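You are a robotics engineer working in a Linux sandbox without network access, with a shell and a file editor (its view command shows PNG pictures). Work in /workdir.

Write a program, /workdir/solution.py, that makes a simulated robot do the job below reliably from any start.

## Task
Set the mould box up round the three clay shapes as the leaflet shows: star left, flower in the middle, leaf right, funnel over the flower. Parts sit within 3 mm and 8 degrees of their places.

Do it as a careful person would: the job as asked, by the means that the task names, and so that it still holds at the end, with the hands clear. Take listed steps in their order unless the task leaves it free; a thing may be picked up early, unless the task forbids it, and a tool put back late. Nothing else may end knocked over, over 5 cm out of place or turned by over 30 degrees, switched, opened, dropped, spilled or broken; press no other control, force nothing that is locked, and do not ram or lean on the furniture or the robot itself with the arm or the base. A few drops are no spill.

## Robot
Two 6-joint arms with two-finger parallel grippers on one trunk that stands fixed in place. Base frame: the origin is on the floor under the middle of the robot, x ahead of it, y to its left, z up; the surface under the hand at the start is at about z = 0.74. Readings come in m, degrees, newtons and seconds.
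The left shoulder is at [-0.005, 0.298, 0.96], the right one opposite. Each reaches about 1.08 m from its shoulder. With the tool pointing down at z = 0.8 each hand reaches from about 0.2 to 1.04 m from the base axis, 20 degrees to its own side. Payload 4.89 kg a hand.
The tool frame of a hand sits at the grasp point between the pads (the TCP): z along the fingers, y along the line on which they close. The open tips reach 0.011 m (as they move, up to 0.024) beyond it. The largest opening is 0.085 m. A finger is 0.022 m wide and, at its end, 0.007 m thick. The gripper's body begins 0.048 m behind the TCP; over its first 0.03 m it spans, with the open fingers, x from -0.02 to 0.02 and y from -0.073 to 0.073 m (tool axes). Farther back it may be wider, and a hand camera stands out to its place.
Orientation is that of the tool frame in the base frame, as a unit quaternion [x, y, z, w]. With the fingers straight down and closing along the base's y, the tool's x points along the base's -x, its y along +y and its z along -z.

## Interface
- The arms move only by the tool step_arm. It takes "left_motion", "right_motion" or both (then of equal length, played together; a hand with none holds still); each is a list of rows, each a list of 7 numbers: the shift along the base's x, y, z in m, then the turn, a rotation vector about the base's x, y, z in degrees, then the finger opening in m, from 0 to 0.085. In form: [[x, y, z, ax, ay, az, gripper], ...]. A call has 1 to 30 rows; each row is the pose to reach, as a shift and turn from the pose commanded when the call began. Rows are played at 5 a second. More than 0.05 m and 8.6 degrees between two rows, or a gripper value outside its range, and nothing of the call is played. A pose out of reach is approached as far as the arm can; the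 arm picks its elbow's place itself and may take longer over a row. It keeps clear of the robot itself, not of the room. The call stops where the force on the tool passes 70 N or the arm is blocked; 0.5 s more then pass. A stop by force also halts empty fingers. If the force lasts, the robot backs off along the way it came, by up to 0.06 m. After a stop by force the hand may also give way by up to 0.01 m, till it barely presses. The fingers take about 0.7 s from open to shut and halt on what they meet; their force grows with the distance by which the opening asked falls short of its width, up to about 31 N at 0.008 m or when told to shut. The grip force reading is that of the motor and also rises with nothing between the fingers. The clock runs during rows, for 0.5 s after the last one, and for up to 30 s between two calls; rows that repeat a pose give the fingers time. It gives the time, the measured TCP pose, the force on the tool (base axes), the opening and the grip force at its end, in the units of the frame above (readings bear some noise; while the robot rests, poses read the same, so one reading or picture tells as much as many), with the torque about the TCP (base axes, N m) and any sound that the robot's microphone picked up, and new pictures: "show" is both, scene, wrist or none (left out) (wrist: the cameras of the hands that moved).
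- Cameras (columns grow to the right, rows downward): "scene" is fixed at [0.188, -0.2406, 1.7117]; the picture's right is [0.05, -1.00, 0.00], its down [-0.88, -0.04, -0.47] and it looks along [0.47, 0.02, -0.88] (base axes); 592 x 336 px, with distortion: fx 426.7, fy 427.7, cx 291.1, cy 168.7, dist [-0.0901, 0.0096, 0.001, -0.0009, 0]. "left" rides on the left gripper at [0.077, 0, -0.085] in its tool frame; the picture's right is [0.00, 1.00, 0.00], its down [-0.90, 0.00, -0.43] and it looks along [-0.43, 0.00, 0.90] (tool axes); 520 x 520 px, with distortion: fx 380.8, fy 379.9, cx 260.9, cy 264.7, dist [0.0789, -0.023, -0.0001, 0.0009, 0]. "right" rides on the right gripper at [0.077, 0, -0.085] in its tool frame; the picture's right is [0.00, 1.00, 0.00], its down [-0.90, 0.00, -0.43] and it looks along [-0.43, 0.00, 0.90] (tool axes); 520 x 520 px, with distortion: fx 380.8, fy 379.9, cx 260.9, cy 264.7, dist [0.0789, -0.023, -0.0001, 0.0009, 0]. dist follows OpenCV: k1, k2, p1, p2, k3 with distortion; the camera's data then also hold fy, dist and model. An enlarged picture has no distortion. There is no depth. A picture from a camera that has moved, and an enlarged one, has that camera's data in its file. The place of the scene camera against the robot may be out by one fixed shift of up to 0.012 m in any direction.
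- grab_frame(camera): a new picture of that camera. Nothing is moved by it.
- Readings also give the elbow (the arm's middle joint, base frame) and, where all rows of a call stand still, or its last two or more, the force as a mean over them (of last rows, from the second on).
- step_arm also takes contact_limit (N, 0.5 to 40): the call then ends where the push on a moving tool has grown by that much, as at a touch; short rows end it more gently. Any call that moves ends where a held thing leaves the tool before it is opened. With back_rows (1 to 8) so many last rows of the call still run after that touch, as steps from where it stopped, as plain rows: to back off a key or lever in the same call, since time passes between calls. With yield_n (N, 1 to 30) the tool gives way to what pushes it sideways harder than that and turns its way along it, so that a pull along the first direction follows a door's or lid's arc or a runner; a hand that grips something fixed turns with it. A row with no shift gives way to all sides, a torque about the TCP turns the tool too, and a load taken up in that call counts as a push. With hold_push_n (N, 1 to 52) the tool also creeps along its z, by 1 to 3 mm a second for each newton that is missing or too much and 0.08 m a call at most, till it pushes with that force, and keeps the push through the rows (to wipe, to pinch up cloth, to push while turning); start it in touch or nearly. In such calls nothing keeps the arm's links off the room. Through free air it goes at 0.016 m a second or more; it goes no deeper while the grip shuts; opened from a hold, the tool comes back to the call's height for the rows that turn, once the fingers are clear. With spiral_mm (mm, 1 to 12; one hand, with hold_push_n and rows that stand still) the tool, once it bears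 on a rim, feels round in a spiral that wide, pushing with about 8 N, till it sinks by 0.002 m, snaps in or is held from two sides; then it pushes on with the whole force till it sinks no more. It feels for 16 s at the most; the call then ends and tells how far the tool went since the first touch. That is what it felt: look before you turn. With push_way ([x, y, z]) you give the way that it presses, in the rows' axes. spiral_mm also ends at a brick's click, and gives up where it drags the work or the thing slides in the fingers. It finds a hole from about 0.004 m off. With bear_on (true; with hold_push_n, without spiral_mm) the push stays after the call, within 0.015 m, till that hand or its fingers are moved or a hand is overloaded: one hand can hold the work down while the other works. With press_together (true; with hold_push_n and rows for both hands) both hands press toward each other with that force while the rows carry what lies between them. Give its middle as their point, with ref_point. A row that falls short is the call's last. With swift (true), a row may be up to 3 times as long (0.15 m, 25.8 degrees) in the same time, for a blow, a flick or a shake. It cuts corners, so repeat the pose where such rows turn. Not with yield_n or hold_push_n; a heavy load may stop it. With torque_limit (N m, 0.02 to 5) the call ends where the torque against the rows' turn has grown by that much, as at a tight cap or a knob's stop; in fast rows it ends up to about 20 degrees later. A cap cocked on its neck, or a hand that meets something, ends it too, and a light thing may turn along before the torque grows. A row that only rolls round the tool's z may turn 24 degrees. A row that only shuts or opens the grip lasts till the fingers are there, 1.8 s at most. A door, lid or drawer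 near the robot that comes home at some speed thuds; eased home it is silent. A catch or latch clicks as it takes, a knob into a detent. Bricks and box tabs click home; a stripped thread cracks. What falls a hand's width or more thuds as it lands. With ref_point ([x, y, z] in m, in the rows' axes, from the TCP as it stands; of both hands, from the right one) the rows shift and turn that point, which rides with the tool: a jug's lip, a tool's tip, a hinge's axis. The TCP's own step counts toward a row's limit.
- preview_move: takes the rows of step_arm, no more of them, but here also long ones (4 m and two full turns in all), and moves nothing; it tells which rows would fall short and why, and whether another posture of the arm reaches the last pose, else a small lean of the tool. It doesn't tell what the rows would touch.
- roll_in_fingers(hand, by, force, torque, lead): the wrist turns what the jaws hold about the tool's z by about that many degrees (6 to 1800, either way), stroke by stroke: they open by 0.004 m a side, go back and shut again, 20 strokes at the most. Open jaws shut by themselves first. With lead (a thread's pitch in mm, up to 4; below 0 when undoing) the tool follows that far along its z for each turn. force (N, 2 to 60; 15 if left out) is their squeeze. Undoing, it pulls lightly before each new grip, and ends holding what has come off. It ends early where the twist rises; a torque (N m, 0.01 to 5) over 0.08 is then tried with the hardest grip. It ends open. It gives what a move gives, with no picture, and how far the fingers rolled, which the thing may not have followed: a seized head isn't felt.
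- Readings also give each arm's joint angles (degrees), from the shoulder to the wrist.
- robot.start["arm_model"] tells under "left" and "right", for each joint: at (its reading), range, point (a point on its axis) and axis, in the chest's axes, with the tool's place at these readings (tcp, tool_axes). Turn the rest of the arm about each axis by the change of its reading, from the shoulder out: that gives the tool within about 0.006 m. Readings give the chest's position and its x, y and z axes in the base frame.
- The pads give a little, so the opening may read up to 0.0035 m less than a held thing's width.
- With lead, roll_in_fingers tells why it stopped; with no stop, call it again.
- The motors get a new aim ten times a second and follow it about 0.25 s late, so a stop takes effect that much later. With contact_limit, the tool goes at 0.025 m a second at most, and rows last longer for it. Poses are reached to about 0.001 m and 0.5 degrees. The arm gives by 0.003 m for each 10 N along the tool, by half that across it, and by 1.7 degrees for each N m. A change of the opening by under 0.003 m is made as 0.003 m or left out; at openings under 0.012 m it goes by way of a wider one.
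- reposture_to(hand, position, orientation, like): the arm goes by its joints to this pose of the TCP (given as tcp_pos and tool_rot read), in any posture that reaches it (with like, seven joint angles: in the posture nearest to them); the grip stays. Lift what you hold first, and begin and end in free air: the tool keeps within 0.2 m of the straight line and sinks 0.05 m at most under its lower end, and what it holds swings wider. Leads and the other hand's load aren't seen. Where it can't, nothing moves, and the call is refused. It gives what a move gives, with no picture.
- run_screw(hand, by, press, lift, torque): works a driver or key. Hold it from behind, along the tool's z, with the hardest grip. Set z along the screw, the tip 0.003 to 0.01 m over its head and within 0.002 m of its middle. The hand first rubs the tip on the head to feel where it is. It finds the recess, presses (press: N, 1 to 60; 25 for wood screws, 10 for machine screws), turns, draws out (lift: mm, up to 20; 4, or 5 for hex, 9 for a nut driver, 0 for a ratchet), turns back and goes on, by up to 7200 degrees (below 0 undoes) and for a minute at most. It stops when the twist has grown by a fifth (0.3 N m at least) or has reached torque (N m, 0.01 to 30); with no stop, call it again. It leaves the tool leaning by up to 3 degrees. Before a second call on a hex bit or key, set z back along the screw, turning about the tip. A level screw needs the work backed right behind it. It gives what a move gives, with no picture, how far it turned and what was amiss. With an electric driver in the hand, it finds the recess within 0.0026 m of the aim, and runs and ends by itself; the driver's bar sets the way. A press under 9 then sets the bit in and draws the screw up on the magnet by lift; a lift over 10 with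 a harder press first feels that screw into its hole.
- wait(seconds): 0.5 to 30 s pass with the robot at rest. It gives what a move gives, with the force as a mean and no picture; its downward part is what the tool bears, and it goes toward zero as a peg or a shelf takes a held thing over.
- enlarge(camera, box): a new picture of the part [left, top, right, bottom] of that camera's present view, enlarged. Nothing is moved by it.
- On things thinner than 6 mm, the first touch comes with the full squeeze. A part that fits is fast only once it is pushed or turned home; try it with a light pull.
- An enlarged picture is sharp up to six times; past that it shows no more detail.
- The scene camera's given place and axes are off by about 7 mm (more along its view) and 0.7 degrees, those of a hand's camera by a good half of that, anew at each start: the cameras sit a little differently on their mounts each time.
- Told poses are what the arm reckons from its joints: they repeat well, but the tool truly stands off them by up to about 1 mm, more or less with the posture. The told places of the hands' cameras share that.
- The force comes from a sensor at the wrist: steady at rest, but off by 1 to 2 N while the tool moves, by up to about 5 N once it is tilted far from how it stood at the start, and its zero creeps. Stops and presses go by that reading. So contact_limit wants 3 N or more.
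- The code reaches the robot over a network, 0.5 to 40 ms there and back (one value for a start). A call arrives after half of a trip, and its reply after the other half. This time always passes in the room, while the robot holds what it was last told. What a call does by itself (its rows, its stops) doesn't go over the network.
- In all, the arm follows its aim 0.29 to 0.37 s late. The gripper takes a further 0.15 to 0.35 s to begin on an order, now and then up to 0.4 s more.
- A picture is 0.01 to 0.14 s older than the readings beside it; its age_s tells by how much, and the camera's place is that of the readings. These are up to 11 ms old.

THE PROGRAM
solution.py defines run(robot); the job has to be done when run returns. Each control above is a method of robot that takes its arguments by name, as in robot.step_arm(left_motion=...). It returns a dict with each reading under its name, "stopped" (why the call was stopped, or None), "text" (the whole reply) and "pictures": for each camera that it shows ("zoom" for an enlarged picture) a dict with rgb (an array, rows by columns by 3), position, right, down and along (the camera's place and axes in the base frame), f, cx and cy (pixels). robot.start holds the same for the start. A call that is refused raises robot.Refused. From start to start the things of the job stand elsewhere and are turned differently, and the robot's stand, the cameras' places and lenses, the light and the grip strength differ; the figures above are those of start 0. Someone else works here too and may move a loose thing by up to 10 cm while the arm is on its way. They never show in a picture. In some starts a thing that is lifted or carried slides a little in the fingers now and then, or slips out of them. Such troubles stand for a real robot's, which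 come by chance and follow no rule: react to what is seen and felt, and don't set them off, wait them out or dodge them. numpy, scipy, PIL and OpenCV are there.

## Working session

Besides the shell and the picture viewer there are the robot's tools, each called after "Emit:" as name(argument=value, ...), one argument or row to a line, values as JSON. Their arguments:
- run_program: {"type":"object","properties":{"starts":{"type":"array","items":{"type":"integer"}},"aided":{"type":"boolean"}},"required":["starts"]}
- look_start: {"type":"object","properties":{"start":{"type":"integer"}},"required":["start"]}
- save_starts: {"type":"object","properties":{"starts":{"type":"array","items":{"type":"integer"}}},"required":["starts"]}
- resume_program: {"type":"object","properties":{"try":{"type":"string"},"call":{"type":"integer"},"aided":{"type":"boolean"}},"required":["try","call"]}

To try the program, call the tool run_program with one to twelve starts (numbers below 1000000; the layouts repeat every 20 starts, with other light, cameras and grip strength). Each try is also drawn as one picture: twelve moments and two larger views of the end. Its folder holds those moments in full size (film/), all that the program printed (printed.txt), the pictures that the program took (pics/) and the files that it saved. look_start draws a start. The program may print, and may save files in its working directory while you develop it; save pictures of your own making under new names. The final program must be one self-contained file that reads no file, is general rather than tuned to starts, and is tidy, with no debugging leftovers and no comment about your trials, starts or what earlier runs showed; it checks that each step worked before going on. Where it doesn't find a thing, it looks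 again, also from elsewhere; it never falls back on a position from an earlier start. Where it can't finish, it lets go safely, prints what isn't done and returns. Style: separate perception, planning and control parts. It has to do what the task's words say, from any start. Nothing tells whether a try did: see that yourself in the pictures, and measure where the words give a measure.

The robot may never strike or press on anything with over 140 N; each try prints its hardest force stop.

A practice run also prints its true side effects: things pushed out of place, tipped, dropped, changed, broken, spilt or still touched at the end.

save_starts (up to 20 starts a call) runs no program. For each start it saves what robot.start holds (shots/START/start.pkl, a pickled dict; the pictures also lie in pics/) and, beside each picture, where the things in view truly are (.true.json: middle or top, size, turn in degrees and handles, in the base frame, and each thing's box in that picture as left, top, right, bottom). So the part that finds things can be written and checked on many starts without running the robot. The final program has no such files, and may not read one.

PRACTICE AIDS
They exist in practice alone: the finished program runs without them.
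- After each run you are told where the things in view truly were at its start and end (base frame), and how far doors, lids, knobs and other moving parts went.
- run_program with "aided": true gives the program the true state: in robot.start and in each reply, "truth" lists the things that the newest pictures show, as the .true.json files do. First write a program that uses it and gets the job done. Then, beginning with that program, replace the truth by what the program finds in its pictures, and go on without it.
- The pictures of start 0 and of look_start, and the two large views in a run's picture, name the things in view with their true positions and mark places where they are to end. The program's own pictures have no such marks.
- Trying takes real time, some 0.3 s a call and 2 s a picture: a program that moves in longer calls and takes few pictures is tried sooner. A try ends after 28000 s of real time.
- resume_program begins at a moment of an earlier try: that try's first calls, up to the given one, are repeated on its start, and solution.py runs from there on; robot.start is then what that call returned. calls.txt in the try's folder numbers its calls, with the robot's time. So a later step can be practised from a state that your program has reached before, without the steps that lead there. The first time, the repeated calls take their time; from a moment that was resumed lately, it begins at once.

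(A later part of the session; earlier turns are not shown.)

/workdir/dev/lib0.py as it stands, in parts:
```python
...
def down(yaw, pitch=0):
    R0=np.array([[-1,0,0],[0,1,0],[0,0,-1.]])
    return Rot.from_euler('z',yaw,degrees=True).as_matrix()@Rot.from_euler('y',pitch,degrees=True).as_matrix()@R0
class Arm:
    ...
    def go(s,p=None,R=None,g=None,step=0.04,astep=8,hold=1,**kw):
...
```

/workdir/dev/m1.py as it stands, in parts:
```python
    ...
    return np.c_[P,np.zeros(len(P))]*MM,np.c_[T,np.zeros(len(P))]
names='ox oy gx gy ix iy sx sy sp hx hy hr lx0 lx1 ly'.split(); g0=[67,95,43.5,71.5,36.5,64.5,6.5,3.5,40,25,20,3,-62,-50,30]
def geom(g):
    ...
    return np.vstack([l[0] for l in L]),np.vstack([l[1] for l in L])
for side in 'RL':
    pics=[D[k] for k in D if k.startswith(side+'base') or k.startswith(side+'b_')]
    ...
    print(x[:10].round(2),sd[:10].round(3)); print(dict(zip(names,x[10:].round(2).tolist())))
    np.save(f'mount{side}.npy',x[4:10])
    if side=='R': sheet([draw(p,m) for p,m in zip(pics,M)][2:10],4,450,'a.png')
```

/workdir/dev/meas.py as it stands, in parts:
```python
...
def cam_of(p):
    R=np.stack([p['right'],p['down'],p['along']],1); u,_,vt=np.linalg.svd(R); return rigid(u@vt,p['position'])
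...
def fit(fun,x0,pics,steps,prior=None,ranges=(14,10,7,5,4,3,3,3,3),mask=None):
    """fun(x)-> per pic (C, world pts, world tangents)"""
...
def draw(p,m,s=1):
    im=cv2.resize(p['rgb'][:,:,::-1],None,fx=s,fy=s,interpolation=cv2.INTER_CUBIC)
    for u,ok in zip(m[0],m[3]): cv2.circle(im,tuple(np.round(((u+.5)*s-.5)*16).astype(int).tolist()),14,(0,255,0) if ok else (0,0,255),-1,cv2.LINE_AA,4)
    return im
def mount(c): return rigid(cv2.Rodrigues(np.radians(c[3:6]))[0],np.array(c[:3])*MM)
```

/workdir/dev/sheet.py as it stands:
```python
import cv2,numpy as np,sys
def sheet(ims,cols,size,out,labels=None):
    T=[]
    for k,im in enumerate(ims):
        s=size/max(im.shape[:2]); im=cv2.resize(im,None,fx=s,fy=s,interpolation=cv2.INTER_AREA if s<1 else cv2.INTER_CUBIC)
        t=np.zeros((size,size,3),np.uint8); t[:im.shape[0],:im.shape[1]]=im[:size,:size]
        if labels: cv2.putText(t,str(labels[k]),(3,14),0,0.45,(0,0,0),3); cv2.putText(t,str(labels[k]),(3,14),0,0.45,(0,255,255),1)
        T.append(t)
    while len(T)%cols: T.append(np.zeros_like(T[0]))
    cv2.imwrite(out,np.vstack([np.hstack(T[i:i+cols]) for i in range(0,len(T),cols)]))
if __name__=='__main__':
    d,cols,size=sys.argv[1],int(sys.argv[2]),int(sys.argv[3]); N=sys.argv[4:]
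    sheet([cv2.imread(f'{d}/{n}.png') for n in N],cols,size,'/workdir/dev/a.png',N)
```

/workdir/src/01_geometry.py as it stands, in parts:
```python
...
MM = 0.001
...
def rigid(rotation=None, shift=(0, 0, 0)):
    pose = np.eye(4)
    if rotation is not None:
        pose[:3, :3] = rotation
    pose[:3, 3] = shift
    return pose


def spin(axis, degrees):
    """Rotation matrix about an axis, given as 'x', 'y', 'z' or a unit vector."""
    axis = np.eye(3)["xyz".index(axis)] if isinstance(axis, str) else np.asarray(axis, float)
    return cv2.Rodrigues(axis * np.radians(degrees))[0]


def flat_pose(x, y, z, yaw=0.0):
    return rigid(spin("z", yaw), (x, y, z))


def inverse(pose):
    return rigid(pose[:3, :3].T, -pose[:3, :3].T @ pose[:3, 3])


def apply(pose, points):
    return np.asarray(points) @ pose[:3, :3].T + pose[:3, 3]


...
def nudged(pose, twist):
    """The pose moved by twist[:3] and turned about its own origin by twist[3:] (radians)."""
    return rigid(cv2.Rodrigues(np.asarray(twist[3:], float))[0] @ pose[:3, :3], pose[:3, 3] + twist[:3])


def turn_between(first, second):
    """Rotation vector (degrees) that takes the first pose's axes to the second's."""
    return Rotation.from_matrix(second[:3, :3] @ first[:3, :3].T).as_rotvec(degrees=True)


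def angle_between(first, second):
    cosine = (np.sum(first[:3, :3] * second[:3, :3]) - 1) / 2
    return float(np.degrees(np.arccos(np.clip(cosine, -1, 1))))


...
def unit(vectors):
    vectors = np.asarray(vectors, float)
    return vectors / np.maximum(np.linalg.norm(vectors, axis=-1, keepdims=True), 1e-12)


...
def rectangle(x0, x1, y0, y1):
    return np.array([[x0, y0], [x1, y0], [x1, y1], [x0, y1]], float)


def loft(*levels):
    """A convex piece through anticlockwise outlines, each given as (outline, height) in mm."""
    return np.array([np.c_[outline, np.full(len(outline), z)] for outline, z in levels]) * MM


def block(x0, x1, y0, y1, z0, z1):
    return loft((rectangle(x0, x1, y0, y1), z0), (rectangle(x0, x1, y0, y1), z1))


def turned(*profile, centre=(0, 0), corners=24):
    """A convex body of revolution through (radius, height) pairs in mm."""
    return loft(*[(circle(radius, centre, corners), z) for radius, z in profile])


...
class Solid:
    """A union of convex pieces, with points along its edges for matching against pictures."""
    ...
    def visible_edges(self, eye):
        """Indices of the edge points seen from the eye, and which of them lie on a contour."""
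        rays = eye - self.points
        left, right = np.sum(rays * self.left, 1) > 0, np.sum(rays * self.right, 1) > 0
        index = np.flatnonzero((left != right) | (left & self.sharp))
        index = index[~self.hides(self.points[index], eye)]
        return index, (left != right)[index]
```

View /workdir/dev/a.png

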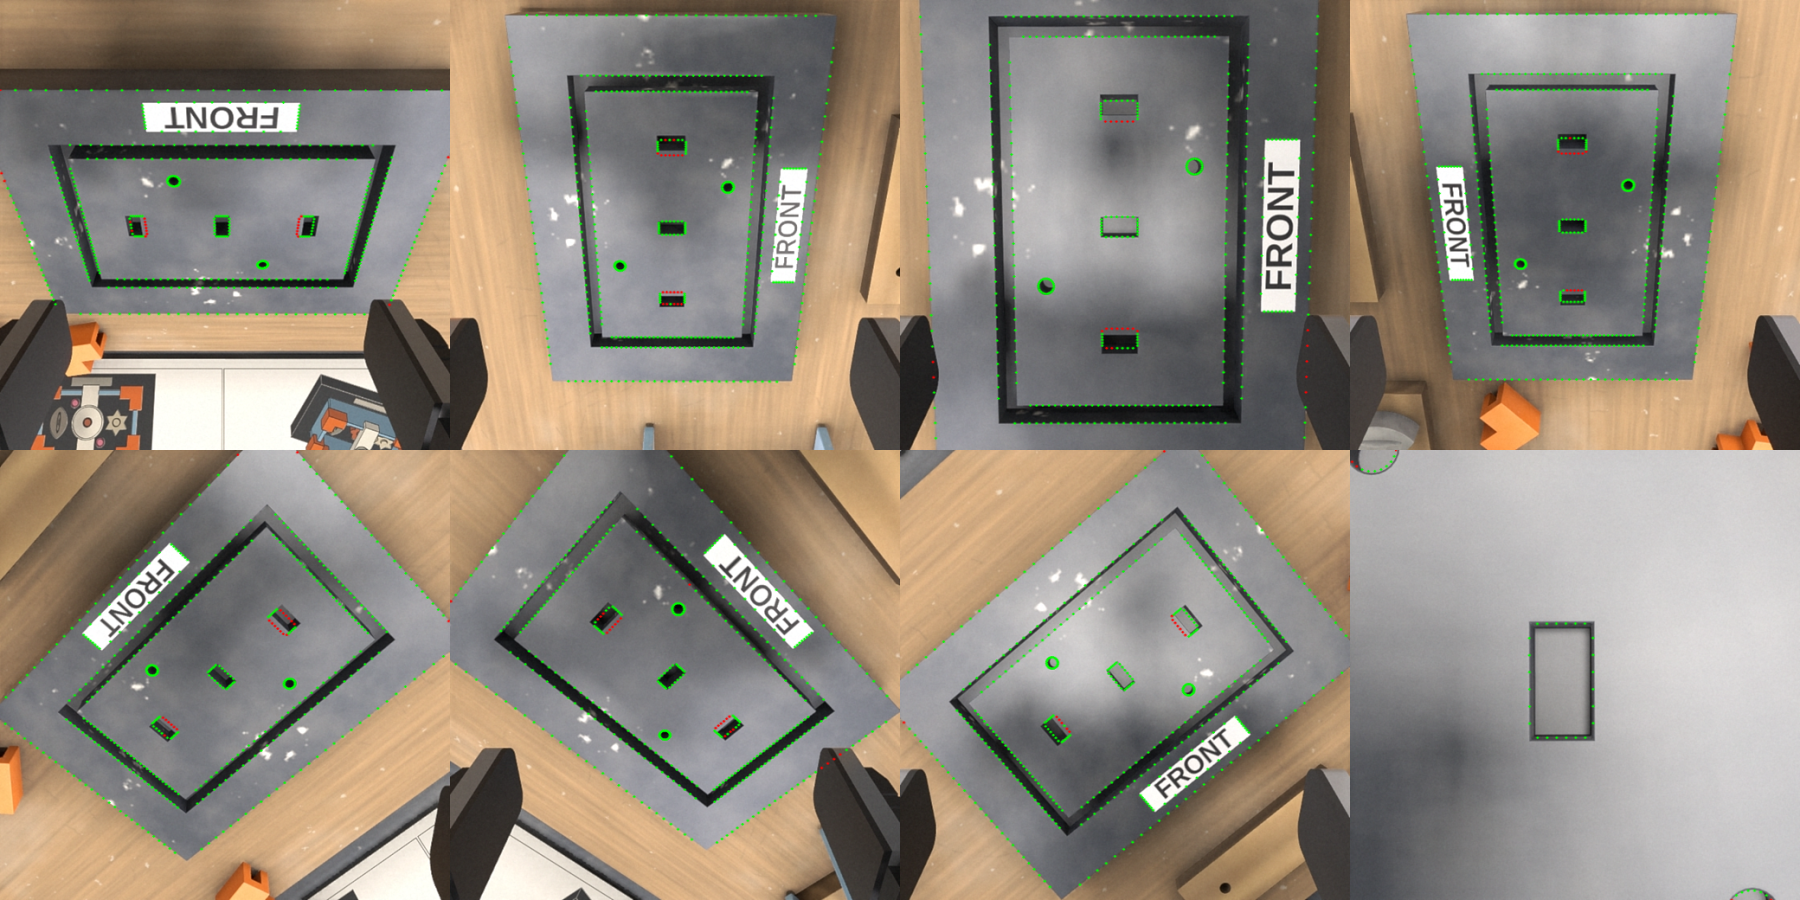

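```bash
cd /workdir/dev; sed -i 's/np.sqrt(p\[.rgb.\].astype(np.float32)+8)/p["rgb"].astype(np.float32)\/22/' meas.py; sed -i 's/6.5,3.5,40,25,20,3/6.4,3.4,42,26,21,2.8/; s/43.5,71.5,36.5,64.5/43.9,71.4,37.1,64.6/' m1.py; python3 m1.py | grep -v ^n
cat > m2.py <<'E'
from meas import *
from sheet import sheet
D=pickle.load(open('/workdir/runs/005_start0/pics.pkl','rb')); E=pickle.load(open('/workdir/runs/004_start0/pics.pkl','rb'))
MR=mount(np.load('mountR.npy')); ML=mount(np.load('mountL.npy'))
def peg(h): return loft((rectangle(-5.2,5.2,-2.2,2.2),-h),(rectangle(-6,6,-3,3),-h+1),(rectangle(-6,6,-3,3),0))
def star(R,r,h,br,bh):
    P=[]
    for k in range(6):
        o=np.array([[0,0],[r*.866,-r/2],[R,0],[r*.866,r/2]])@spin('z',60*k)[:2,:2].T; P.append(loft((o,0),(o,h)))
    return P+[turned((br,h-.5),(br,h+bh)),peg(9)]
def flower(d,r,h,br,bh,cr):
    return [turned((r,0),(r,h),centre=d*spin('z',60*k+30)[:2,0],corners=20) for k in range(6)]+[turned((cr,0),(cr,h)),turned((br,h-.5),(br,h+bh)),peg(9)]
def leaf(L,W,h,e,a):
    t=np.linspace(-1,1,13)[:-1]; o=np.c_[L*t,-W*(a*(1-t*t)+(1-a)*np.cos(t*np.pi/2))]; o=np.vstack([o,-o])
    return [loft((o,0),(o,h)),peg(9)]
def stud(r,h1,rt,h,pr): return [turned((r,0),(r,h1),(rt,h)),turned((pr-.8,-8),(pr,-7),(pr,0))]
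def clip(S,w,h,g0,g1,d):
    return [block(0,S,0,w,d,h),block(0,w,0,S,d,h),block(0,S,0,g0,0,h),block(0,g0,0,S,0,h),block(g1,S,g1,w,0,h),block(g1,w,g1,S,0,h)]
def bridge(L,W,h,n0,n1,d,R,z1,z2,r0):
    return [block(-L,L,-W,W,d,h),block(-n0,n0,-W,W,0,h),block(n1,L,-W,W,0,h),block(-L,-n1,-W,W,0,h),turned((r0,h),(R,z1),(R,z2),corners=48)]
out=[]
def run(make,g0,T0,pics,tilt=False,gp=1.5,ranges=(30,24,18,12,8,6,4,4,3,3)):
    def fun(x,idx):
        S=Solid(make(*x[6:]),1.2*MM); T=nudged(T0,np.r_[x[:3]*MM,np.radians(x[3:6])]); res=[]
        for k,(p,M) in enumerate(pics):
            C=cam_of(p)@M; i=S.visible_edges(apply(inverse(T),C[:3,3]))[0] if idx is None else idx[k]
            i=i[i<len(S.points)] if idx is None else np.minimum(i,len(S.points)-1)
            res.append((C,apply(T,S.points[i]),S.tangents[i]@T[:3,:3].T,i))
        return res
    x0=np.r_[np.zeros(6),g0]; t=10 if tilt else .01; P=[p for p,_ in pics]; st=np.ones(len(x0))*.01
    x,M,sd=fit(fun,x0,P,st,[2,2,1,t,t,5]+[.001]*len(g0),ranges=ranges[:4])
    x,M,sd=fit(fun,x,P,st,[2,2,1,t,t,5]+[gp]*len(g0),ranges=ranges[1:])
    print(make.__name__,x[:6].round(2),dict(zip(make.__code__.co_varnames,x[6:].round(2).tolist())),sd[6:].round(2))
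    out.extend(draw(p,m) for p,m in zip(P,M))
two=lambda n:[(E[n+'_26'],MR),(E[n+'_-35'],MR)]
run(star,[17.5,11,12.01,6,2.02],flat_pose(.461,-.365,.749,246),two('star'))
run(leaf,[21,12.5,12,0,1],flat_pose(.563,-.27,.763,0),two('leaf'))
run(stud,[6.5,12.01,4.7,16,2.5],flat_pose(.484,-.271,.748,0),two('stud'))
run(clip,[33.05,17.1,18.2,5,12,10],flat_pose(.636-.0165,-.342+.0165,.752,-90),two('clip'))
run(bridge,[51,11,10.1,37,44,5,23,32,42,8],flat_pose(.744,-.44,.752,107),two('bridge'))
best=None
R=spin('z',55-90)
run(flower,[10.5,6,12,5.5,2,10],rigid(spin(unit([-.3,.95,0])*-1,34)@spin('z',40),[.603,-.4,.761]),two('flower'),True,ranges=(50,40,30,20,14,10,8,6,4,3))
sheet(out,4,450,'a.png')
E
python3 m2.py | grep -v ^n
```

```text
[ 6.7758e+02 -1.2964e+02  7.7331e+02  1.5000e-01  2.2300e+00  6.4000e-01
 -1.0000e-01  2.6000e-01 -2.0000e-02 -8.0000e-02] [0.013 0.012 0.042 0.066 0.07  0.061 0.06  0.014 0.017 0.064]
{'ox': 66.99, 'oy': 95.0, 'gx': 43.89, 'gy': 71.41, 'ix': 37.18, 'iy': 64.7, 'sx': 6.41, 'sy': 3.49, 'sp': 41.99, 'hx': 26.0, 'hy': 20.99, 'hr': 2.8, 'lx0': -62.26, 'lx1': -50.0, 'ly': 30.2}
[ 6.7944e+02 -1.2929e+02  7.7289e+02  1.4000e-01 -0.0000e+00  2.5000e+00
 -1.5800e+00  3.0000e-01  1.0000e-01 -1.7000e-01] [0.065 0.033 0.091 0.083 0.118 0.1   0.103 0.019 0.027 0.08 ]
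{'ox': 67.0, 'oy': 95.0, 'gx': 43.85, 'gy': 71.37, 'ix': 37.31, 'iy': 64.78, 'sx': 6.37, 'sy': 3.35, 'sp': 42.05, 'hx': 26.04, 'hy': 21.01, 'hr': 2.66, 'lx0': -62.21, 'lx1': -49.91, 'ly': 30.18}
star [-0.32  0.36  1.79  0.    0.   -0.06] {'R': 17.0, 'r': 10.46, 'h': 11.12, 'br': 5.81, 'bh': 0.83} [0.03 0.03 0.06 0.02 0.07]
leaf [-0.23  0.55  0.47  0.   -0.    0.13] {'L': 21.47, 'W': 12.4, 'h': 12.74, 'e': 0.0, 'a': 1.97} [0.05 0.02 0.08 1.5  0.06]
stud [-0.24  0.55 -0.21 -0.   -0.   -1.69] {'r': 6.27, 'h1': 12.05, 'rt': 4.56, 'h': 15.69, 'pr': 2.54} [0.03 0.24 0.03 0.1  0.05]
clip [-0.78 -0.1  -0.3  -0.01  0.    0.27] {'S': 32.92, 'w': 17.6, 'h': 17.69, 'g0': 5.05, 'g1': 12.46, 'd': 11.64} [0.02 0.02 0.03 0.05 0.05 0.35]
bridge [-0.2   0.57 -0.06 -0.01 -0.   -0.03] {'L': 50.98, 'W': 12.01, 'h': 13.64, 'n0': 36.94, 'n1': 43.96, 'd': 8.04, 'R': 23.06, 'z1': 31.92, 'z2': 41.86, 'r0': 9.39} [0.02 0.02 0.05 0.06 0.08 0.11 0.02 0.11 0.06 0.1 ]
flower [  1.3    2.14   0.16   7.55 -11.84   0.02] {'d': 9.45, 'r': 5.22, 'h': 11.19, 'br': 6.27, 'bh': 1.39, 'cr': 10.0} [0.09 0.06 0.98 0.07 0.13 1.5 ]
```

View /workdir/dev/a.png

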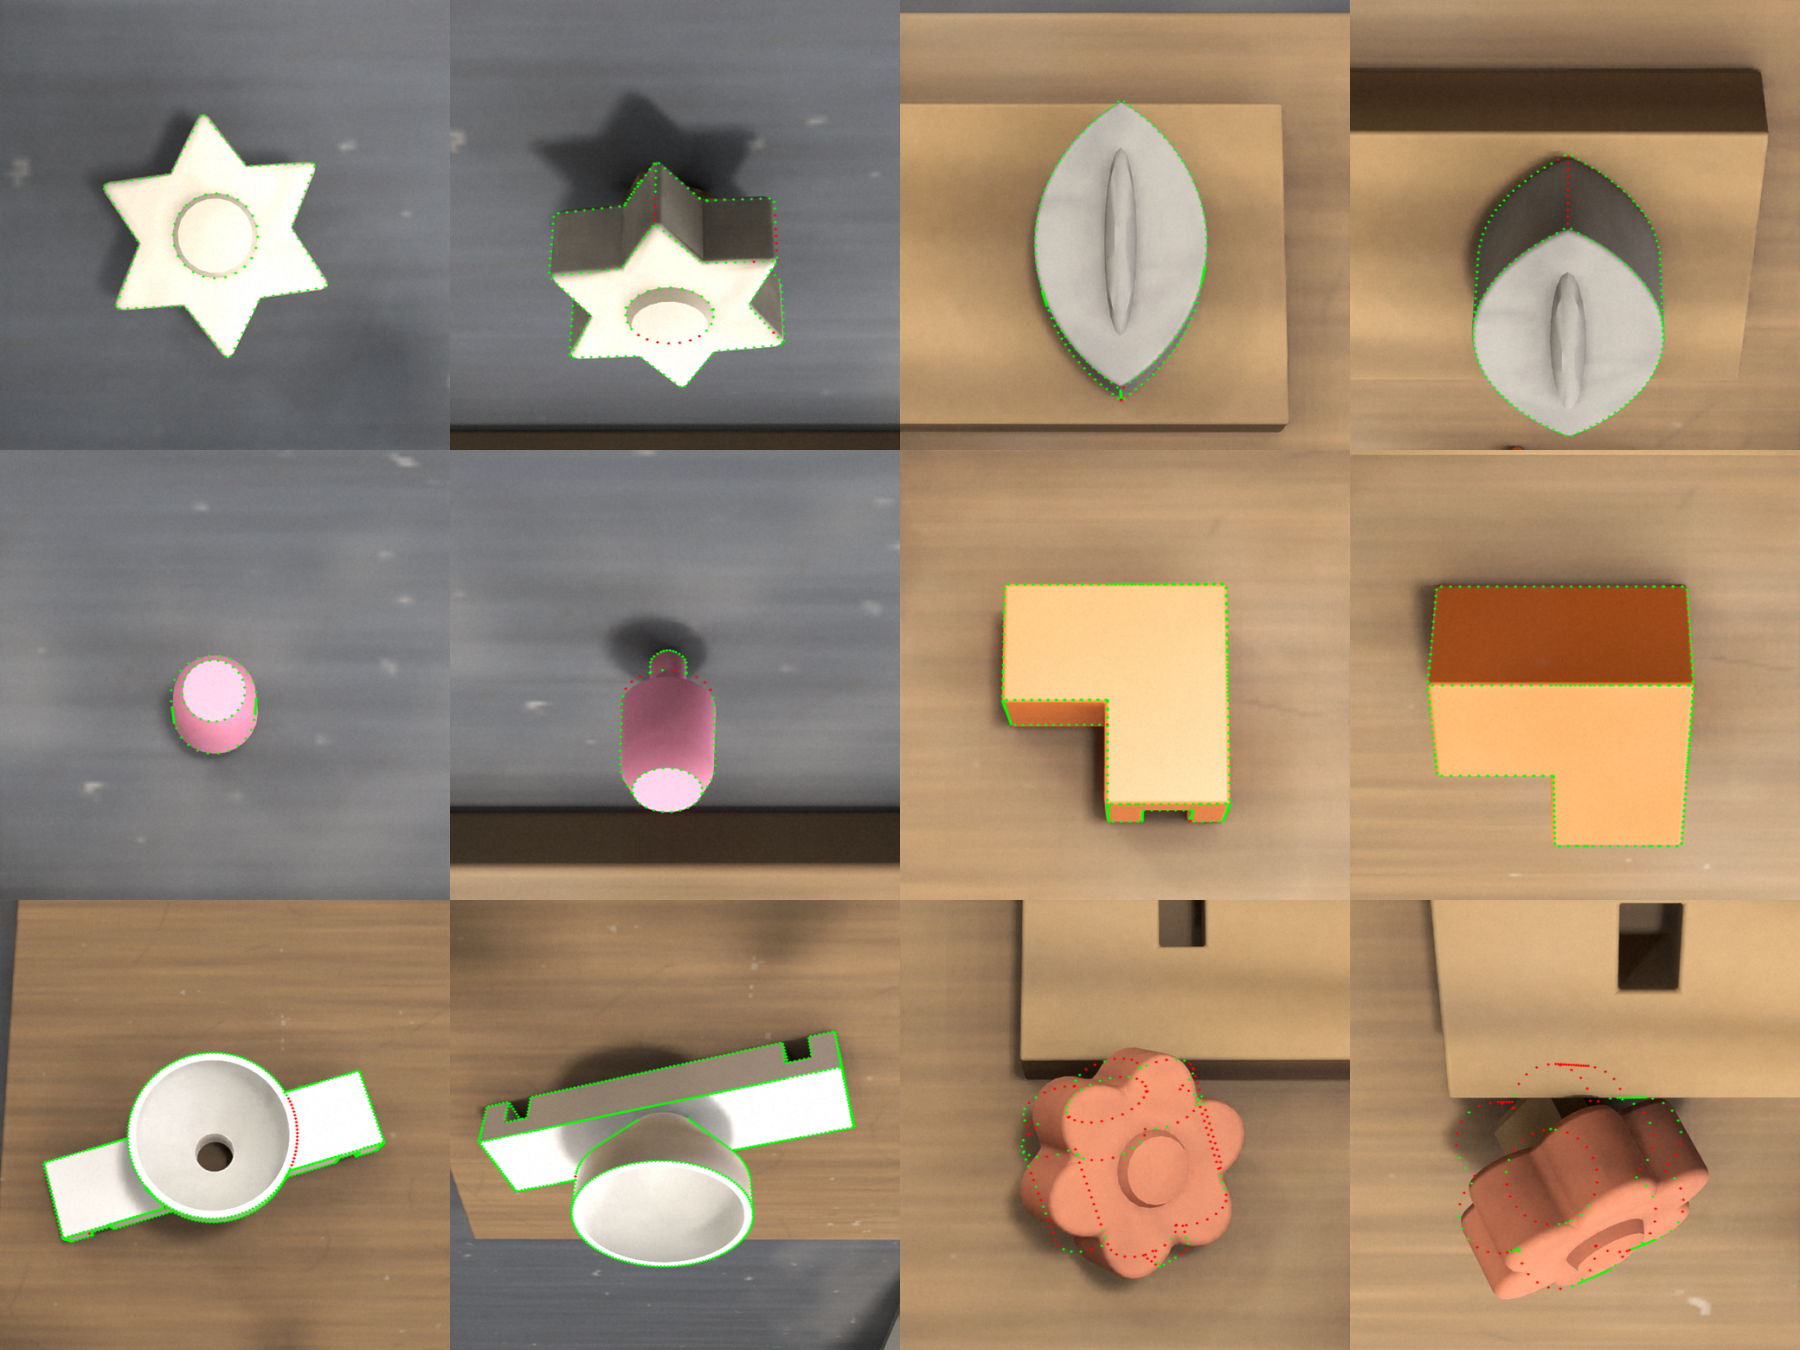

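```bash
cd /workdir/dev; cat > m3.py <<'E'
from meas import *
np.set_printoptions(suppress=True,linewidth=200)
def tool(r,side): return rigid(Rotation.from_quat(r[side+'_tool_rot']).as_matrix(),r[side+'_tcp_pos'])
N=rigid(np.array([[0,-.9026,-.4305],[1,0,0],[0,-.4305,.9026]]),[.077,0,-.085])
def d(M): return np.r_[(M[:3,3]-N[:3,3])*1e3,turn_between(N,M)].round(2)
for i in range(0,20,4):
    s=pickle.load(open(f'../shots/{i}/start.pkl','rb'))
    print(i,*[d(inverse(tool(s,k))@cam_of(s['pictures'][k])) for k in('left','right')])
D=pickle.load(open('/workdir/runs/005_start0/pics.pkl','rb'))
s=pickle.load(open(f'../shots/0/start.pkl','rb'))
def fk(side,q):
    m=s['arm_model'][side]; T=np.eye(4)
    for a,p,at,x in zip(m['axis'],m['point'],m['at'],q):
        if not any(a): continue
        R=spin(unit(a),x-at); T=T@rigid(R,np.array(p)-R@p)
    return rigid(np.array(s['chest axes']).T,s['chest position'])@T@rigid(np.array(m['tool_axes']).T,m['tcp'])
for k in D:
    if 'base' in k:
        side={'R':'right','L':'left'}[k[0]]; r=D[k]['read']; T=tool(r,side); F=fk(side,r[side+'_joint angles'])
        print(k,d(inverse(T)@cam_of(D[k])),((F-T)[:3,3]*1e3).round(1),round(angle_between(F,T),1),r[side+'_joint angles'],r[side+'_ft_force'])
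E
python3 m3.py; head -30 ../runs/005_start0/calls.txt | tr '\n' ';'
```

```text
0 [-0.7   0.43  0.9  -0.02  0.03 -0.02] [ 0.43  0.2   0.74  0.06  0.06 -0.03]
4 [-0.5  -0.9   1.1   0.06 -0.04  0.01] [-0.7   0.38  1.1   0.09 -0.06  0.09]
8 [ 0.9   0.16  0.8  -0.04  0.02  0.12] [-0.87 -0.62  1.05 -0.04  0.08  0.07]
12 [-0.57 -0.55  0.85  0.1  -0.02 -0.07] [-0.67  0.33  0.65  0.   -0.02 -0.09]
16 [-1.   -0.67  0.6  -0.03  0.1  -0.06] [-0.47  0.65  1.75 -0.01  0.07 -0.06]
Rbase0 [ 0.12  0.22  1.34  0.07  0.01 -0.04] [ 0.5 -0.3  0.6] 0.0 [11.5, 49.0, 0.0, 50.3, 74.1, 85.3, 10.3] [-0.5, 0.8, 0.2]
Rbase1 [ 0.6   0.22  1.    0.1   0.02 -0.01] [ 0.1 -0.   0.1] 0.0 [14.4, 27.1, 0.0, 90.5, 117.6, 89.9, 14.3] [-0.3, 0.3, -0.5]
Rbase2 [ 0.56  0.38  1.18 -0.01 -0.   -0.  ] [0.1 0.8 0.7] 0.1 [16.1, 27.3, 0.0, 105.2, 147.2, 94.1, 15.4] [-1.5, -0.2, -0.2]
Rbase3 [-0.54  0.22  0.78 -0.01  0.15 -0.02] [0.1 0.3 0. ] 0.1 [11.2, 28.9, 0.0, 87.7, 116.6, 89.9, -79.0] [-0.1, 1.0, -1.1]
Rbase4 [-0.2   0.6   0.83 -0.   -0.03  0.02] [ 0.1 -0.1  0.8] 0.1 [22.3, 41.4, 0.0, 77.7, 111.3, 108.4, -66.4] [0.1, 0.3, 0.0]
Rbase5 [ 0.06 -0.36  1.03  0.03 -0.05  0.06] [0.2 0.5 0.7] 0.0 [16.3, 32.1, 0.0, 82.5, 114.8, 89.8, 106.2] [0.6, 0.1, -1.2]
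Rbase6 [ 0.5   0.11  0.8  -0.   -0.03 -0.04] [0.6 0.1 0.4] 0.1 [17.7, 26.0, 0.0, 84.9, 111.0, 90.0, 62.6] [-1.0, -0.2, -1.4]
Rbase7 [ 0.18  0.6   0.99 -0.   -0.01 -0.  ] [-0.3  0.2 -0.3] 0.0 [13.4, 32.5, 0.0, 89.4, 121.7, 90.0, -31.4] [-0.9, 1.3, -0.4]
Rbase8 [-1.01  0.6   1.    0.   -0.03  0.01] [ 0.1 -0.  -0.2] 0.1 [21.4, 28.2, 0.0, 93.8, 131.9, 107.3, -120.2] [-0.4, 0.2, -1.2]
Lbase0 [-1.07  0.43  0.14 -0.02  0.05  0.01] [ 0.2  0.1 -0.5] 0.1 [26.1, 70.9, 0.0, 7.0, 56.8, 80.0, 24.5] [1.1, -0.1, -0.5]
Lbase1 [-0.71  0.27  0.96 -0.03 -0.05 -0.03] [0.2 0.6 0.3] 0.1 [31.7, 39.8, 0.0, 68.5, 110.1, 90.9, 31.8] [0.3, -0.4, -0.4]
Lbase2 [-0.51 -0.58  0.96 -0.01 -0.05  0.09] [-0.2  0.5 -0.8] 0.2 [32.7, 48.1, 0.0, 53.1, 100.0, 91.7, 122.8] [0.1, -0.1, -0.6]
Lbase3 [ 0.45  1.08  0.7   0.04 -0.05  0.06] [0.6 0.3 0.3] 0.0 [27.7, 40.5, 0.0, 67.1, 108.7, 88.2, -62.0] [-0.1, -0.4, -0.1]
Lbase4 [ 0.22  0.66  0.74  0.05 -0.07  0.01] [-0.   0.5  0.5] 0.0 [29.0, 33.6, 0.0, 72.1, 107.8, 89.3, -16.0] [0.1, 0.1, -0.3]
Lbase5 [-0.87 -0.05  0.86  0.1  -0.03 -0.07] [-0.4  0.2  0.7] 0.1 [31.6, 46.1, 0.0, 63.8, 110.1, 92.0, 76.7] [0.2, 0.0, 0.1]
1 3.2 s step_arm;2 6.7 s step_arm;3 6.7 s enlarge;4 8.5 s step_arm;5 8.5 s enlarge;6 10.0 s step_arm;7 10.0 s enlarge;8 13.4 s step_arm;9 13.4 s enlarge;10 15.1 s step_arm;11 15.1 s enlarge;12 20.7 s step_arm;13 20.7 s enlarge;14 23.0 s step_arm;15 23.0 s enlarge;16 26.4 s step_arm;17 26.4 s enlarge;18 30.1 s step_arm;19 30.1 s enlarge;20 34.7 s step_arm;21 34.7 s enlarge;22 34.8 s enlarge;23 34.8 s enlarge;24 37.9 s step_arm;25 41.7 s step_arm;26 41.8 s enlarge;27 43.7 s step_arm;28 43.7 s enlarge;29 47.2 s step_arm;30 47.2 s enlarge;
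```

```bash
cd /workdir/dev; cat > m4.py <<'E'
src=open('m1.py').read()
src=src.replace("for side in 'RL':","""N=rigid(np.array([[0,-.9026,-.4305],[1,0,0],[0,-.4305,.9026]]),[.077,0,-.084])
for k,p in D.items():
    if 'base' in k or 'b_' in k:
        C=cam_of(p); Rt=C[:3,:3]@N[:3,:3].T; new=np.array(p['tcp'])+Rt@N[:3,3]; print(k,((p['position']-new)*1e3).round(2)); p['position']=new
for side in 'RL':""").replace("np.save(","(").replace("if side=='R'","if 0")
exec(src)
E
python3 m4.py | sed 's/np.float64//g'; python3 m1.py | grep ^n| sed 's/np.float64//g'
```

```text
Rbase0 [-0.28  0.17 -0.26]
Rbase1 [-0.63  0.08 -0.03]
Rbase2 [-0.49  0.39 -0.31]
Rbase3 [-0.26  0.31  0.01]
Rbase4 [-0.58  0.3   0.12]
Rbase5 [-0.5  -0.01  0.03]
Rbase6 [-0.21  0.43  0.24]
Rbase7 [-0.54  0.32  0.03]
Rbase8 [-1.14  0.19 -0.32]
Rb_sock [-0.29  0.15 -0.23]
Rb_hole [-0.29  0.15 -0.23]
Rb_corner [-0.29  0.15 -0.23]
Lbase0 [1.23 0.45 0.34]
Lbase1 [0.78 0.34 0.13]
Lbase2 [0.69 0.57 0.13]
Lbase3 [0.94 0.39 0.36]
Lbase4 [0.32 0.5  0.35]
Lbase5 [0.72 0.57 0.21]
n 4553 median abs 0.26 [(0.41), (0.2), (0.26), (0.29), (0.31), (0.23), (0.24), (0.21), (0.33), (2.05), (1.44), (1.48)]
n 4538 median abs 0.23 [(0.47), (0.19), (0.2), (0.26), (0.27), (0.22), (0.19), (0.18), (0.34), (1.78), (0.83), (2.42)]
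[ 6.7812e+02 -1.2979e+02  7.7397e+02  5.0000e-02  2.1800e+00  7.3000e-01
 -6.4000e-01  2.0000e-01  1.0000e-02  3.0000e-02] [0.013 0.012 0.043 0.064 0.066 0.059 0.06  0.013 0.016 0.063]
{'ox': 66.99, 'oy': 95.0, 'gx': 43.87, 'gy': 71.43, 'ix': 37.22, 'iy': 64.74, 'sx': 6.39, 'sy': 3.45, 'sp': 42.04, 'hx': 26.05, 'hy': 21.05, 'hr': 2.76, 'lx0': -62.24, 'lx1': -50.0, 'ly': 30.19}
n 2988 median abs 0.31 [(0.3), (0.3), (0.32), (0.35), (0.32), (0.29)]
n 2983 median abs 0.25 [(0.31), (0.2), (0.26), (0.27), (0.25), (0.25)]
[ 6.7830e+02 -1.2983e+02  7.7377e+02 -4.1000e-01  1.0400e+00  3.7300e+00
 -2.7800e+00  4.5000e-01 -1.3000e-01  3.2000e-01] [0.069 0.035 0.091 0.087 0.123 0.104 0.108 0.02  0.028 0.084]
{'ox': 66.99, 'oy': 95.0, 'gx': 43.85, 'gy': 71.4, 'ix': 37.29, 'iy': 64.78, 'sx': 6.38, 'sy': 3.36, 'sp': 42.07, 'hx': 26.04, 'hy': 21.03, 'hr': 2.67, 'lx0': -62.16, 'lx1': -49.93, 'ly': 30.21}
n 4552 median abs 0.32 [(0.53), (0.31), (0.28), (0.35), (0.29), (0.32), (0.47), (0.23), (0.27), (1.85), (1.0), (0.76)]
n 4542 median abs 0.31 [(0.54), (0.28), (0.23), (0.37), (0.3), (0.27), (0.5), (0.2), (0.2), (1.72), (1.25), (1.31)]
n 2987 median abs 0.28 [(0.26), (0.28), (0.31), (0.27), (0.3), (0.33)]
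n 2985 median abs 0.23 [(0.29), (0.18), (0.24), (0.22), (0.2), (0.28)]
```

```bash
cd /workdir; cat > dev/e3.py <<'E'
def run(robot):
    L=Arm(robot,'left'); R=Arm(robot,'right'); B=np.array([0.678,-0.13,0.774])
    def tip(w): return .011+np.sqrt(.0575**2-(w/2-.0057)**2)-.044
    def shot(a,name,box=(110,170,410,470)):
        r=robot.enlarge(camera=a.side,box=list(box)); cv2.imwrite(name+'.png',r['pictures']['zoom']['rgb'][:,:,::-1]); return r
    def sync(a): a.p=np.array(a.last[a.side+'_tcp_pos'])
    def pick(a,p,yaw,w):
        p=np.array(p)+[0,0,tip(w)]; a.go([p[0],p[1],.92],down(yaw),g=w+.014); a.go(p+[0,0,.03],hold=2); a.go(p,step=.01,hold=2)
        r=a.go(g=0,hold=6); print('grip',r[a.side+'_width'],r[a.side+'_grasp_force']); a.go(p+[0,0,.03],step=.01); a.go([p[0],p[1],.92])
    def put(a,name,p,yaw,w,fmax=25,above=.014):
        p=np.array(p)+[0,0,tip(w)]; a.go([p[0],p[1],.92],down(yaw)); r=a.go(p+[0,0,above],hold=3); f0=np.array(r[a.side+'_ft_force']); shot(a,name+'_0')
        s=name+': '
        for k in range(int(above*1000)//2-1,-6,-1):
            r=a.go(p+[0,0,k*.002],hold=1); f=np.array(r[a.side+'_ft_force'])-f0; d=(np.array(r[a.side+'_tcp_pos'])-p)*1e3
            s+=f"[{2*k}: z{d[2]:.1f} f{f[0]:.0f},{f[1]:.0f},{f[2]:.0f}]"
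            if 'sound' in r['text'].lower() or 'click' in r['text']: s+=str([l for l in r['text'].split('\n') if 'sound' in l or 'click' in l])
            if f[2]>fmax: break
        print(s, d[:2].round(1)); a.go([p[0],p[1],r[a.side+'_tcp_pos'][2]],hold=1); a.go(g=w+.008,hold=4); a.go(p+[0,0,.04],step=.02); r=shot(a,name+'_1'); a.go([p[0],p[1],.92])
        print([(t['centre'],t['yaw'],t['tilt']) for t in r['truth'] if name.split('-')[0] in t['name'] and np.linalg.norm(np.array(t['centre'])-B)<.12])
    L.go([.5,.45,1.05])
    pick(R,[.484,-.2707,.750],0,.013); put(R,'stud',B+[-.026,-.021,.002],0,.013)
    pick(R,[.461,-.3647,.751],66,.030); put(R,'star',B+[0,.042,.002],0,.030)
    pick(R,[.563,-.27,.765],0,.025); put(R,'leaf',B+[0,-.042,.002],0,.025)
    R.go([.5,-.45,1.05],down(0))
    pick(L,[.583,.09,.790],-90,.006); put(L,'long-0',B+[-.0405,0,.025],-90,.006)
    pick(L,[.693,.09,.790],-90,.006); put(L,'long-1',B+[.0405,0,.025],-90,.006)
    pick(L,[.638,.09,.790],-90,.006); put(L,'short-0',B+[0,.068,.025],0,.006,above=.056)
    pick(L,[.748,.09,.790],-90,.006); put(L,'short-1',B+[0,-.068,.025],0,.006,above=.056)
    L.go([.5,.45,1.05],down(0))
    pick(R,[.636,-.342,.7652],0,.033); put(R,'clip',B+[-.0405-.0087+.0165,-.068-.0087+.0165,.042-.012+.0132],90,.033,fmax=45,above=.018)
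    r=R.go([.6,-.3,1.0],down(0),show='both'); t=[t for t in r['truth'] if 'bridge' in t['name']][0]; print(t)
    R.go([t['centre'][0],t['centre'][1],.88],down(t['yaw']-90),g=.07); r=robot.wait(seconds=2); r=robot.grab_frame(camera='right'); t=[t for t in r['truth'] if 'bridge' in t['name']][0]; print(t)
    pick(R,[t['centre'][0],t['centre'][1],.782],t['yaw']-90,.046); put(R,'bridge',B+[0,0,.042-.008+.03],0,.046,fmax=45)
    R.go(B+[0,-.12,.1],down(0),g=0); R.go(B+[0,-.12,.012],hold=2); r=R.go(B+[0,-.09,.012],step=.003,contact_limit=20); print(r['text'])
    for k in range(2):
        r=robot.step_arm(right_motion=[[0,-.005*k,0,0,0,0,0]]*3); print(r['right_tcp_pos'],r['right_ft_force'])
    sync(R); R.go(R.p+[0,-.01,.1])
E
cat dev/lib0.py dev/e3.py > solution.py
```

```text
(no output)
```

Emit:
run_program(
  starts=[0],
  aided=true,
)

```text
start 0: the program ran to its end; ended at 372 s after 290 calls; force stops 0; side effects: none; picture: runs/006_start0/film.png
truly, at the start (base frame, m): cream clay star middle [0.461, -0.365, 0.751], turned 156.0 degrees; brown clay flower middle [0.603, -0.4, 0.763], turned 55.0 degrees; grey clay leaf middle [0.563, -0.27, 0.765], turned -90.0 degrees; pink key stud middle [0.484, -0.271, 0.752], turned -31.0 degrees; pink key stud middle [0.554, -0.222, 0.764], turned -168.0 degrees; long blue wall middle [0.583, 0.09, 0.781], turned -90.0 degrees; long blue wall middle [0.693, 0.09, 0.781], turned -90.0 degrees; short blue wall middle [0.748, 0.09, 0.781], turned -90.0 degrees; short blue wall middle [0.638, 0.09, 0.781], turned -90.0 degrees; orange corner clip middle [0.788, -0.293, 0.761], turned 80.0 degrees; orange corner clip middle [0.636, -0.342, 0.761], turned -90.0 degrees; orange corner clip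 middle [0.635, -0.269, 0.761], turned 131.0 degrees; orange corner clip middle [0.802, -0.228, 0.761], turned 14.0 degrees; white funnel bridge middle [0.744, -0.44, 0.773], turned 17.0 degrees; yellow t-shirt middle [0.667, -0.625, 0.775], its own corners (two of the hem, then the upper outer ends) [[0.587, -0.62, 0.742], [0.662, -0.602, 0.741], [0.684, -0.723, 0.741], [0.607, -0.552, 0.743]], the middle of its top edge [0.759, -0.677, 0.742], 17% lying open; black mould base middle [0.678, -0.13, 0.763], turned -90.0 degrees
truly, at the end (base frame, m): cream clay star middle [0.677, -0.072, 0.775], turned 90.0 degrees; brown clay flower middle [0.603, -0.4, 0.763], turned 54.0 degrees; grey clay leaf middle [0.677, -0.156, 0.775], turned -90.0 degrees; pink key stud middle [0.652, -0.135, 0.776], turned -31.0 degrees; pink key stud middle [0.554, -0.222, 0.764], turned -168.0 degrees; long blue wall middle [0.637, -0.114, 0.788], turned -89.0 degrees; long blue wall middle [0.718, -0.113, 0.788], turned -90.0 degrees; short blue wall middle [0.678, -0.181, 0.788], turned 1.0 degrees; short blue wall middle [0.677, -0.045, 0.788], turned 1.0 degrees; orange corner clip middle [0.788, -0.293, 0.761], turned 80.0 degrees; orange corner clip middle [0.683, -0.393, 0.761], turned -93.0 degrees; orange corner clip middle [0.635, -0.269, 0.761], turned 131.0 degrees; white funnel bridge middle [0.677, -0.114, 0.827], turned 90.0 degrees; black mould base middle [0.677, -0.113, 0.763], turned -90.0 degrees; mould parts board middle [0.668, -0.13, 0.753], turned -90.0 degrees; mould leaflet middle [0.935, -0.13, 0.873], turned -90.0 degrees
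([0.677, -0.062, 0.788], 0.0, 0)]
grip 0.0059 29.6
short-1: [54: z53.9 f-0,0,0][52: z51.8 f-0,0,0][50: z49.7 f-0,1,-0][48: z47.5 f-0,0,0][46: z46.4 f-0,1,-0][44: z44.2 f-0,0,0][42: z42.2 f-1,0,0][40: z40.1 f-0,0,0][38: z38.3 f-0,0,0][36: z36.1 f-0,0,1][34: z34.1 f-0,0,0][32: z31.6 f-0,0,0][30: z29.7 f-0,0,0][28: z27.5 f0,0,0][26: z25.7 f0,0,0][24: z23.6 f-0,0,0][22: z22.4 f-0,0,1][20: z20.0 f0,0,0][18: z17.9 f0,0,0][16: z15.9 f1,0,0][14: z13.8 f0,0,0][12: z11.7 f0,0,0][10: z9.5 f1,1,-0][8: z7.6 f0,2,1][6: z6.1 f1,1,0][4: z3.7 f0,0,0][2: z1.9 f-0,1,0][0: z-0.6 f-0,0,0][-2: z-2.0 f0,0,1][-4: z-2.0 f-1,1,5][-6: z-2.0 f-1,1,8][-8: z-2.0 f-1,2,10][-10: z-2.0 f-1,2,15] [ 0.3 -0.1]
[([0.677, -0.198, 0.788], 0.0, 0), ([0.677, -0.062, 0.788], 0.0, 0)]
grip 0.0 25.0
clip: [16: z16.3 f-1,-0,0][14: z14.2 f-1,0,0][12: z12.2 f1,-0,0][10: z10.2 f0,0,1][8: z8.1 f0,0,0][6: z6.1 f0,0,-0][4: z4.1 f-0,0,0][2: z2.0 f-1,-0,-0][0: z0.3 f-1,0,0][-2: z-2.1 f-0,0,1][-4: z-3.0 f-1,0,4][-6: z-3.1 f-2,-0,8][-8: z-3.1 f-3,-0,12][-10: z-3.1 f-4,-1,16] [-0.2  0.5]
[]
{'name': 'white funnel bridge', 'centre': [0.744, -0.44, 0.773], 'size': [0.046, 0.102, 0.042], 'yaw': 17.0, 'tilt': 0, 'foot_top_z': [0.752, 0.794]}
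{'name': 'white funnel bridge', 'centre': [0.744, -0.44, 0.773], 'size': [0.046, 0.102, 0.042], 'yaw': 17.0, 'tilt': 0, 'foot_top_z': [0.752, 0.794]}
grip 0.0458 30.5
bridge: [12: z12.0 f-1,0,-1][10: z9.4 f-1,0,0][8: z8.5 f-1,0,1][6: z6.1 f-1,1,0][4: z4.0 f-1,-0,-0][2: z1.8 f0,-0,-0][0: z-0.4 f-0,0,0][-2: z-1.5 f-1,1,1][-4: z-1.7 f-1,1,4][-6: z-1.7 f-2,0,9][-8: z-1.8 f-1,0,13][-10: z-1.8 f-1,-0,17] [ 0.4 -0.1]
[([0.677, -0.13, 0.827], 90.0, 0)]
time: 368.4
left_tcp_pos: [0.4997, 0.4498, 1.0498]
left_tool_rot: [-0.003, 1.0, 0.001, -0.001]
left_ft_force: [0.5, 0.4, 0.4]
left_moment: [-0.08, 0.06, -0.01]
left_width: 0.014
left_grasp_force: 0.1
left_joint angles: [-21.5, -8.3, 0.0, 111.4, 103.0, 90.1, -21.2]
left_elbow: [0.005, 0.391, 1.3799]
right_tcp_pos: [0.678, -0.2205, 0.7864]
right_tool_rot: [0.0, 1.0, -0.002, 0.0]
right_ft_force: [-0.2, -2.7, 0.8]
right_moment: [-0.06, -0.03, 0.0]
right_width: 0.0
right_grasp_force: 17.2
right_joint angles: [6.0, 36.6, 0.0, 97.4, 134.0, 90.2, 6.1]
right_elbow: [0.3119, -0.386, 1.301]
right joints allow a turn about the tool's z of: [170.0, -180.0]
chest position: [-0.0, -0.0001, 0.9602]
chest axes: [[1.0, 0.0, 0.0], [0.0, 1.0, 0.0001], [0.0, -0.0001, 1.0]]
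[0.678, -0.2205, 0.7864] [-0.4, -2.7, 1.1]
[0.678, -0.2253, 0.7863] [-0.3, 0.6, -0.3]
```

```bash
cd /workdir; head -19 runs/006_start0/printed.txt | cut -c1-900; python3 dev/sheet.py runs/006_start0 5 340 stud_0 star_0 leaf_0 long-0_0 long-1_1 short-0_0 short-1_0 short-1_1 bridge_0 bridge_1
```

```text
grip 0.0123 30.9
stud: [12: z11.7 f-1,0,1][10: z9.6 f-0,1,0][8: z7.5 f-0,0,0][6: z5.6 f-1,0,0][4: z4.6 f0,1,0][2: z2.5 f0,1,0][0: z0.5 f0,2,0][-2: z0.1 f-2,0,5][-4: z0.1 f-3,0,9][-6: z0.1 f-4,-0,13][-8: z0.1 f-5,-1,18][-10: z0.0 f-6,-1,22] [-0.4  0.3]
[([0.652, -0.151, 0.776], -32.0, 0)]
grip 0.0304 31.1
star: [12: z12.1 f-0,0,-1][10: z9.9 f-1,0,-0][8: z7.8 f-2,-0,0][6: z5.7 f-1,-0,0][4: z3.5 f-1,0,-0][2: z1.6 f-1,-0,0][0: z0.5 f-1,0,0][-2: z-1.2 f-0,0,3][-4: z-1.3 f-2,-0,7][-6: z-1.3 f-2,-0,12][-8: z-1.3 f-3,-1,14][-10: z-1.4 f-5,-2,19] [0.2 0.3]
[([0.679, -0.088, 0.775], 90.0, 0)]
grip 0.0248 30.8
leaf: [12: z11.6 f-0,0,0][10: z9.6 f0,-0,1][8: z7.8 f-0,-1,-0][6: z5.6 f-0,-0,-0][4: z3.8 f0,-1,-1][2: z1.7 f-0,0,-0][0: z-0.4 f-0,0,-1][-2: z-0.9 f-0,0,2][-4: z-0.9 f-2,0,8][-6: z-0.9 f-0,-0,10][-8: z-0.9 f-2,-2,16][-10: z-0.9 f-3,-1,19] [ 0.3 -0.1]
[([0.678, -0.172, 0.775], -90.0, 0)]
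grip 0.0059 29.2
long-0: [12: z11.5 f-0,-0,0][10: z9.5 f-0,-0,0][8: z8.3 f1,0,1][6: z5.9 f0,-0,-0][4: z3.8 f-0,0,0][2: z1.5 f-0,-0,0][0: z0.6 f2,-0,0][-2: z-1.8 f1,-0,0][-4: z-2.4 f-0,-0,4][-6: z-2.4 f-0,-0,7][-8: z-2.4 f-2,1,11][-10: z-2.4 f0,2,13] [ 0.2 -0.5]
[([0.637, -0.13, 0.788], -90.0, 0)]
grip 0.0059 29.5
long-1: [12: z11.5 f0,0,0][10: z10.4 f0,1,0][8: z8.3 f0,0,0][6: z6.1 f0,1,0][4: z3.9 f0,1,0][2: z1.5 f0,0,0][0: z0.4 f0,1,0][-2: z-1.7 f0,0,0][-4: z-1.7 f-0,1,4][-6: z-1.8 f-1,1,7][-8: z-1.8 f-2,2,10][-10: z-1.8 f-0,2,14] [ 0.1 -0.6]
[([0.637, -0.13, 0.788], -90.0, 0), ([0.718, -0.13, 0.788], -90.0, 0)]
grip 0.0059 29.7
short-0: [54: z53.8 f0,-0,-0][52: z51.7 f0,0,-0][50: z49.6 f-0,0,-0][48: z47.7 f-0,0,-0][46: z45.7 f-0,0,-0][44: z44.3 f0,0,-1][42: z42.3 f0,0,-0][40: z40.2 f0,0,-0][38: z38.2 f0,-0,-0][36: z35.9 f0,0,0][34: z33.7 f0,0,-1][32: z31.7 f-0,0,-0][30: z29.3 f-0,0,-0][28: z28.5 f0,0,-0][26: z26.3 f-0,0,-0][24: z24.1 f0,0,-0][22: z21.7 f0,0,0][20: z19.9 f-0,0,-0][18: z17.7 f0,0,0][16: z15.8 f-0,0,-0][14: z13.6 f0,0,0][12: z11.5 f0,0,-0][10: z10.5 f0,0,-0][8: z8.3 f0,0,-0][6: z6.0 f0,0,-0][4: z5.2 f1,0,3][2: z5.0 f1,1,6][0: z5.0 f2,1,10][-2: z4.9 f-2,2,15][-4: z4.8 f0,2,18][-6: z4.8 f-1,3,22][-8: z4.8 f-2,3,26] [ 0.4 -0.4]
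[([0.677, -0.062, 0.788], 0.0, 0)]
grip 0.0059 29.6
```

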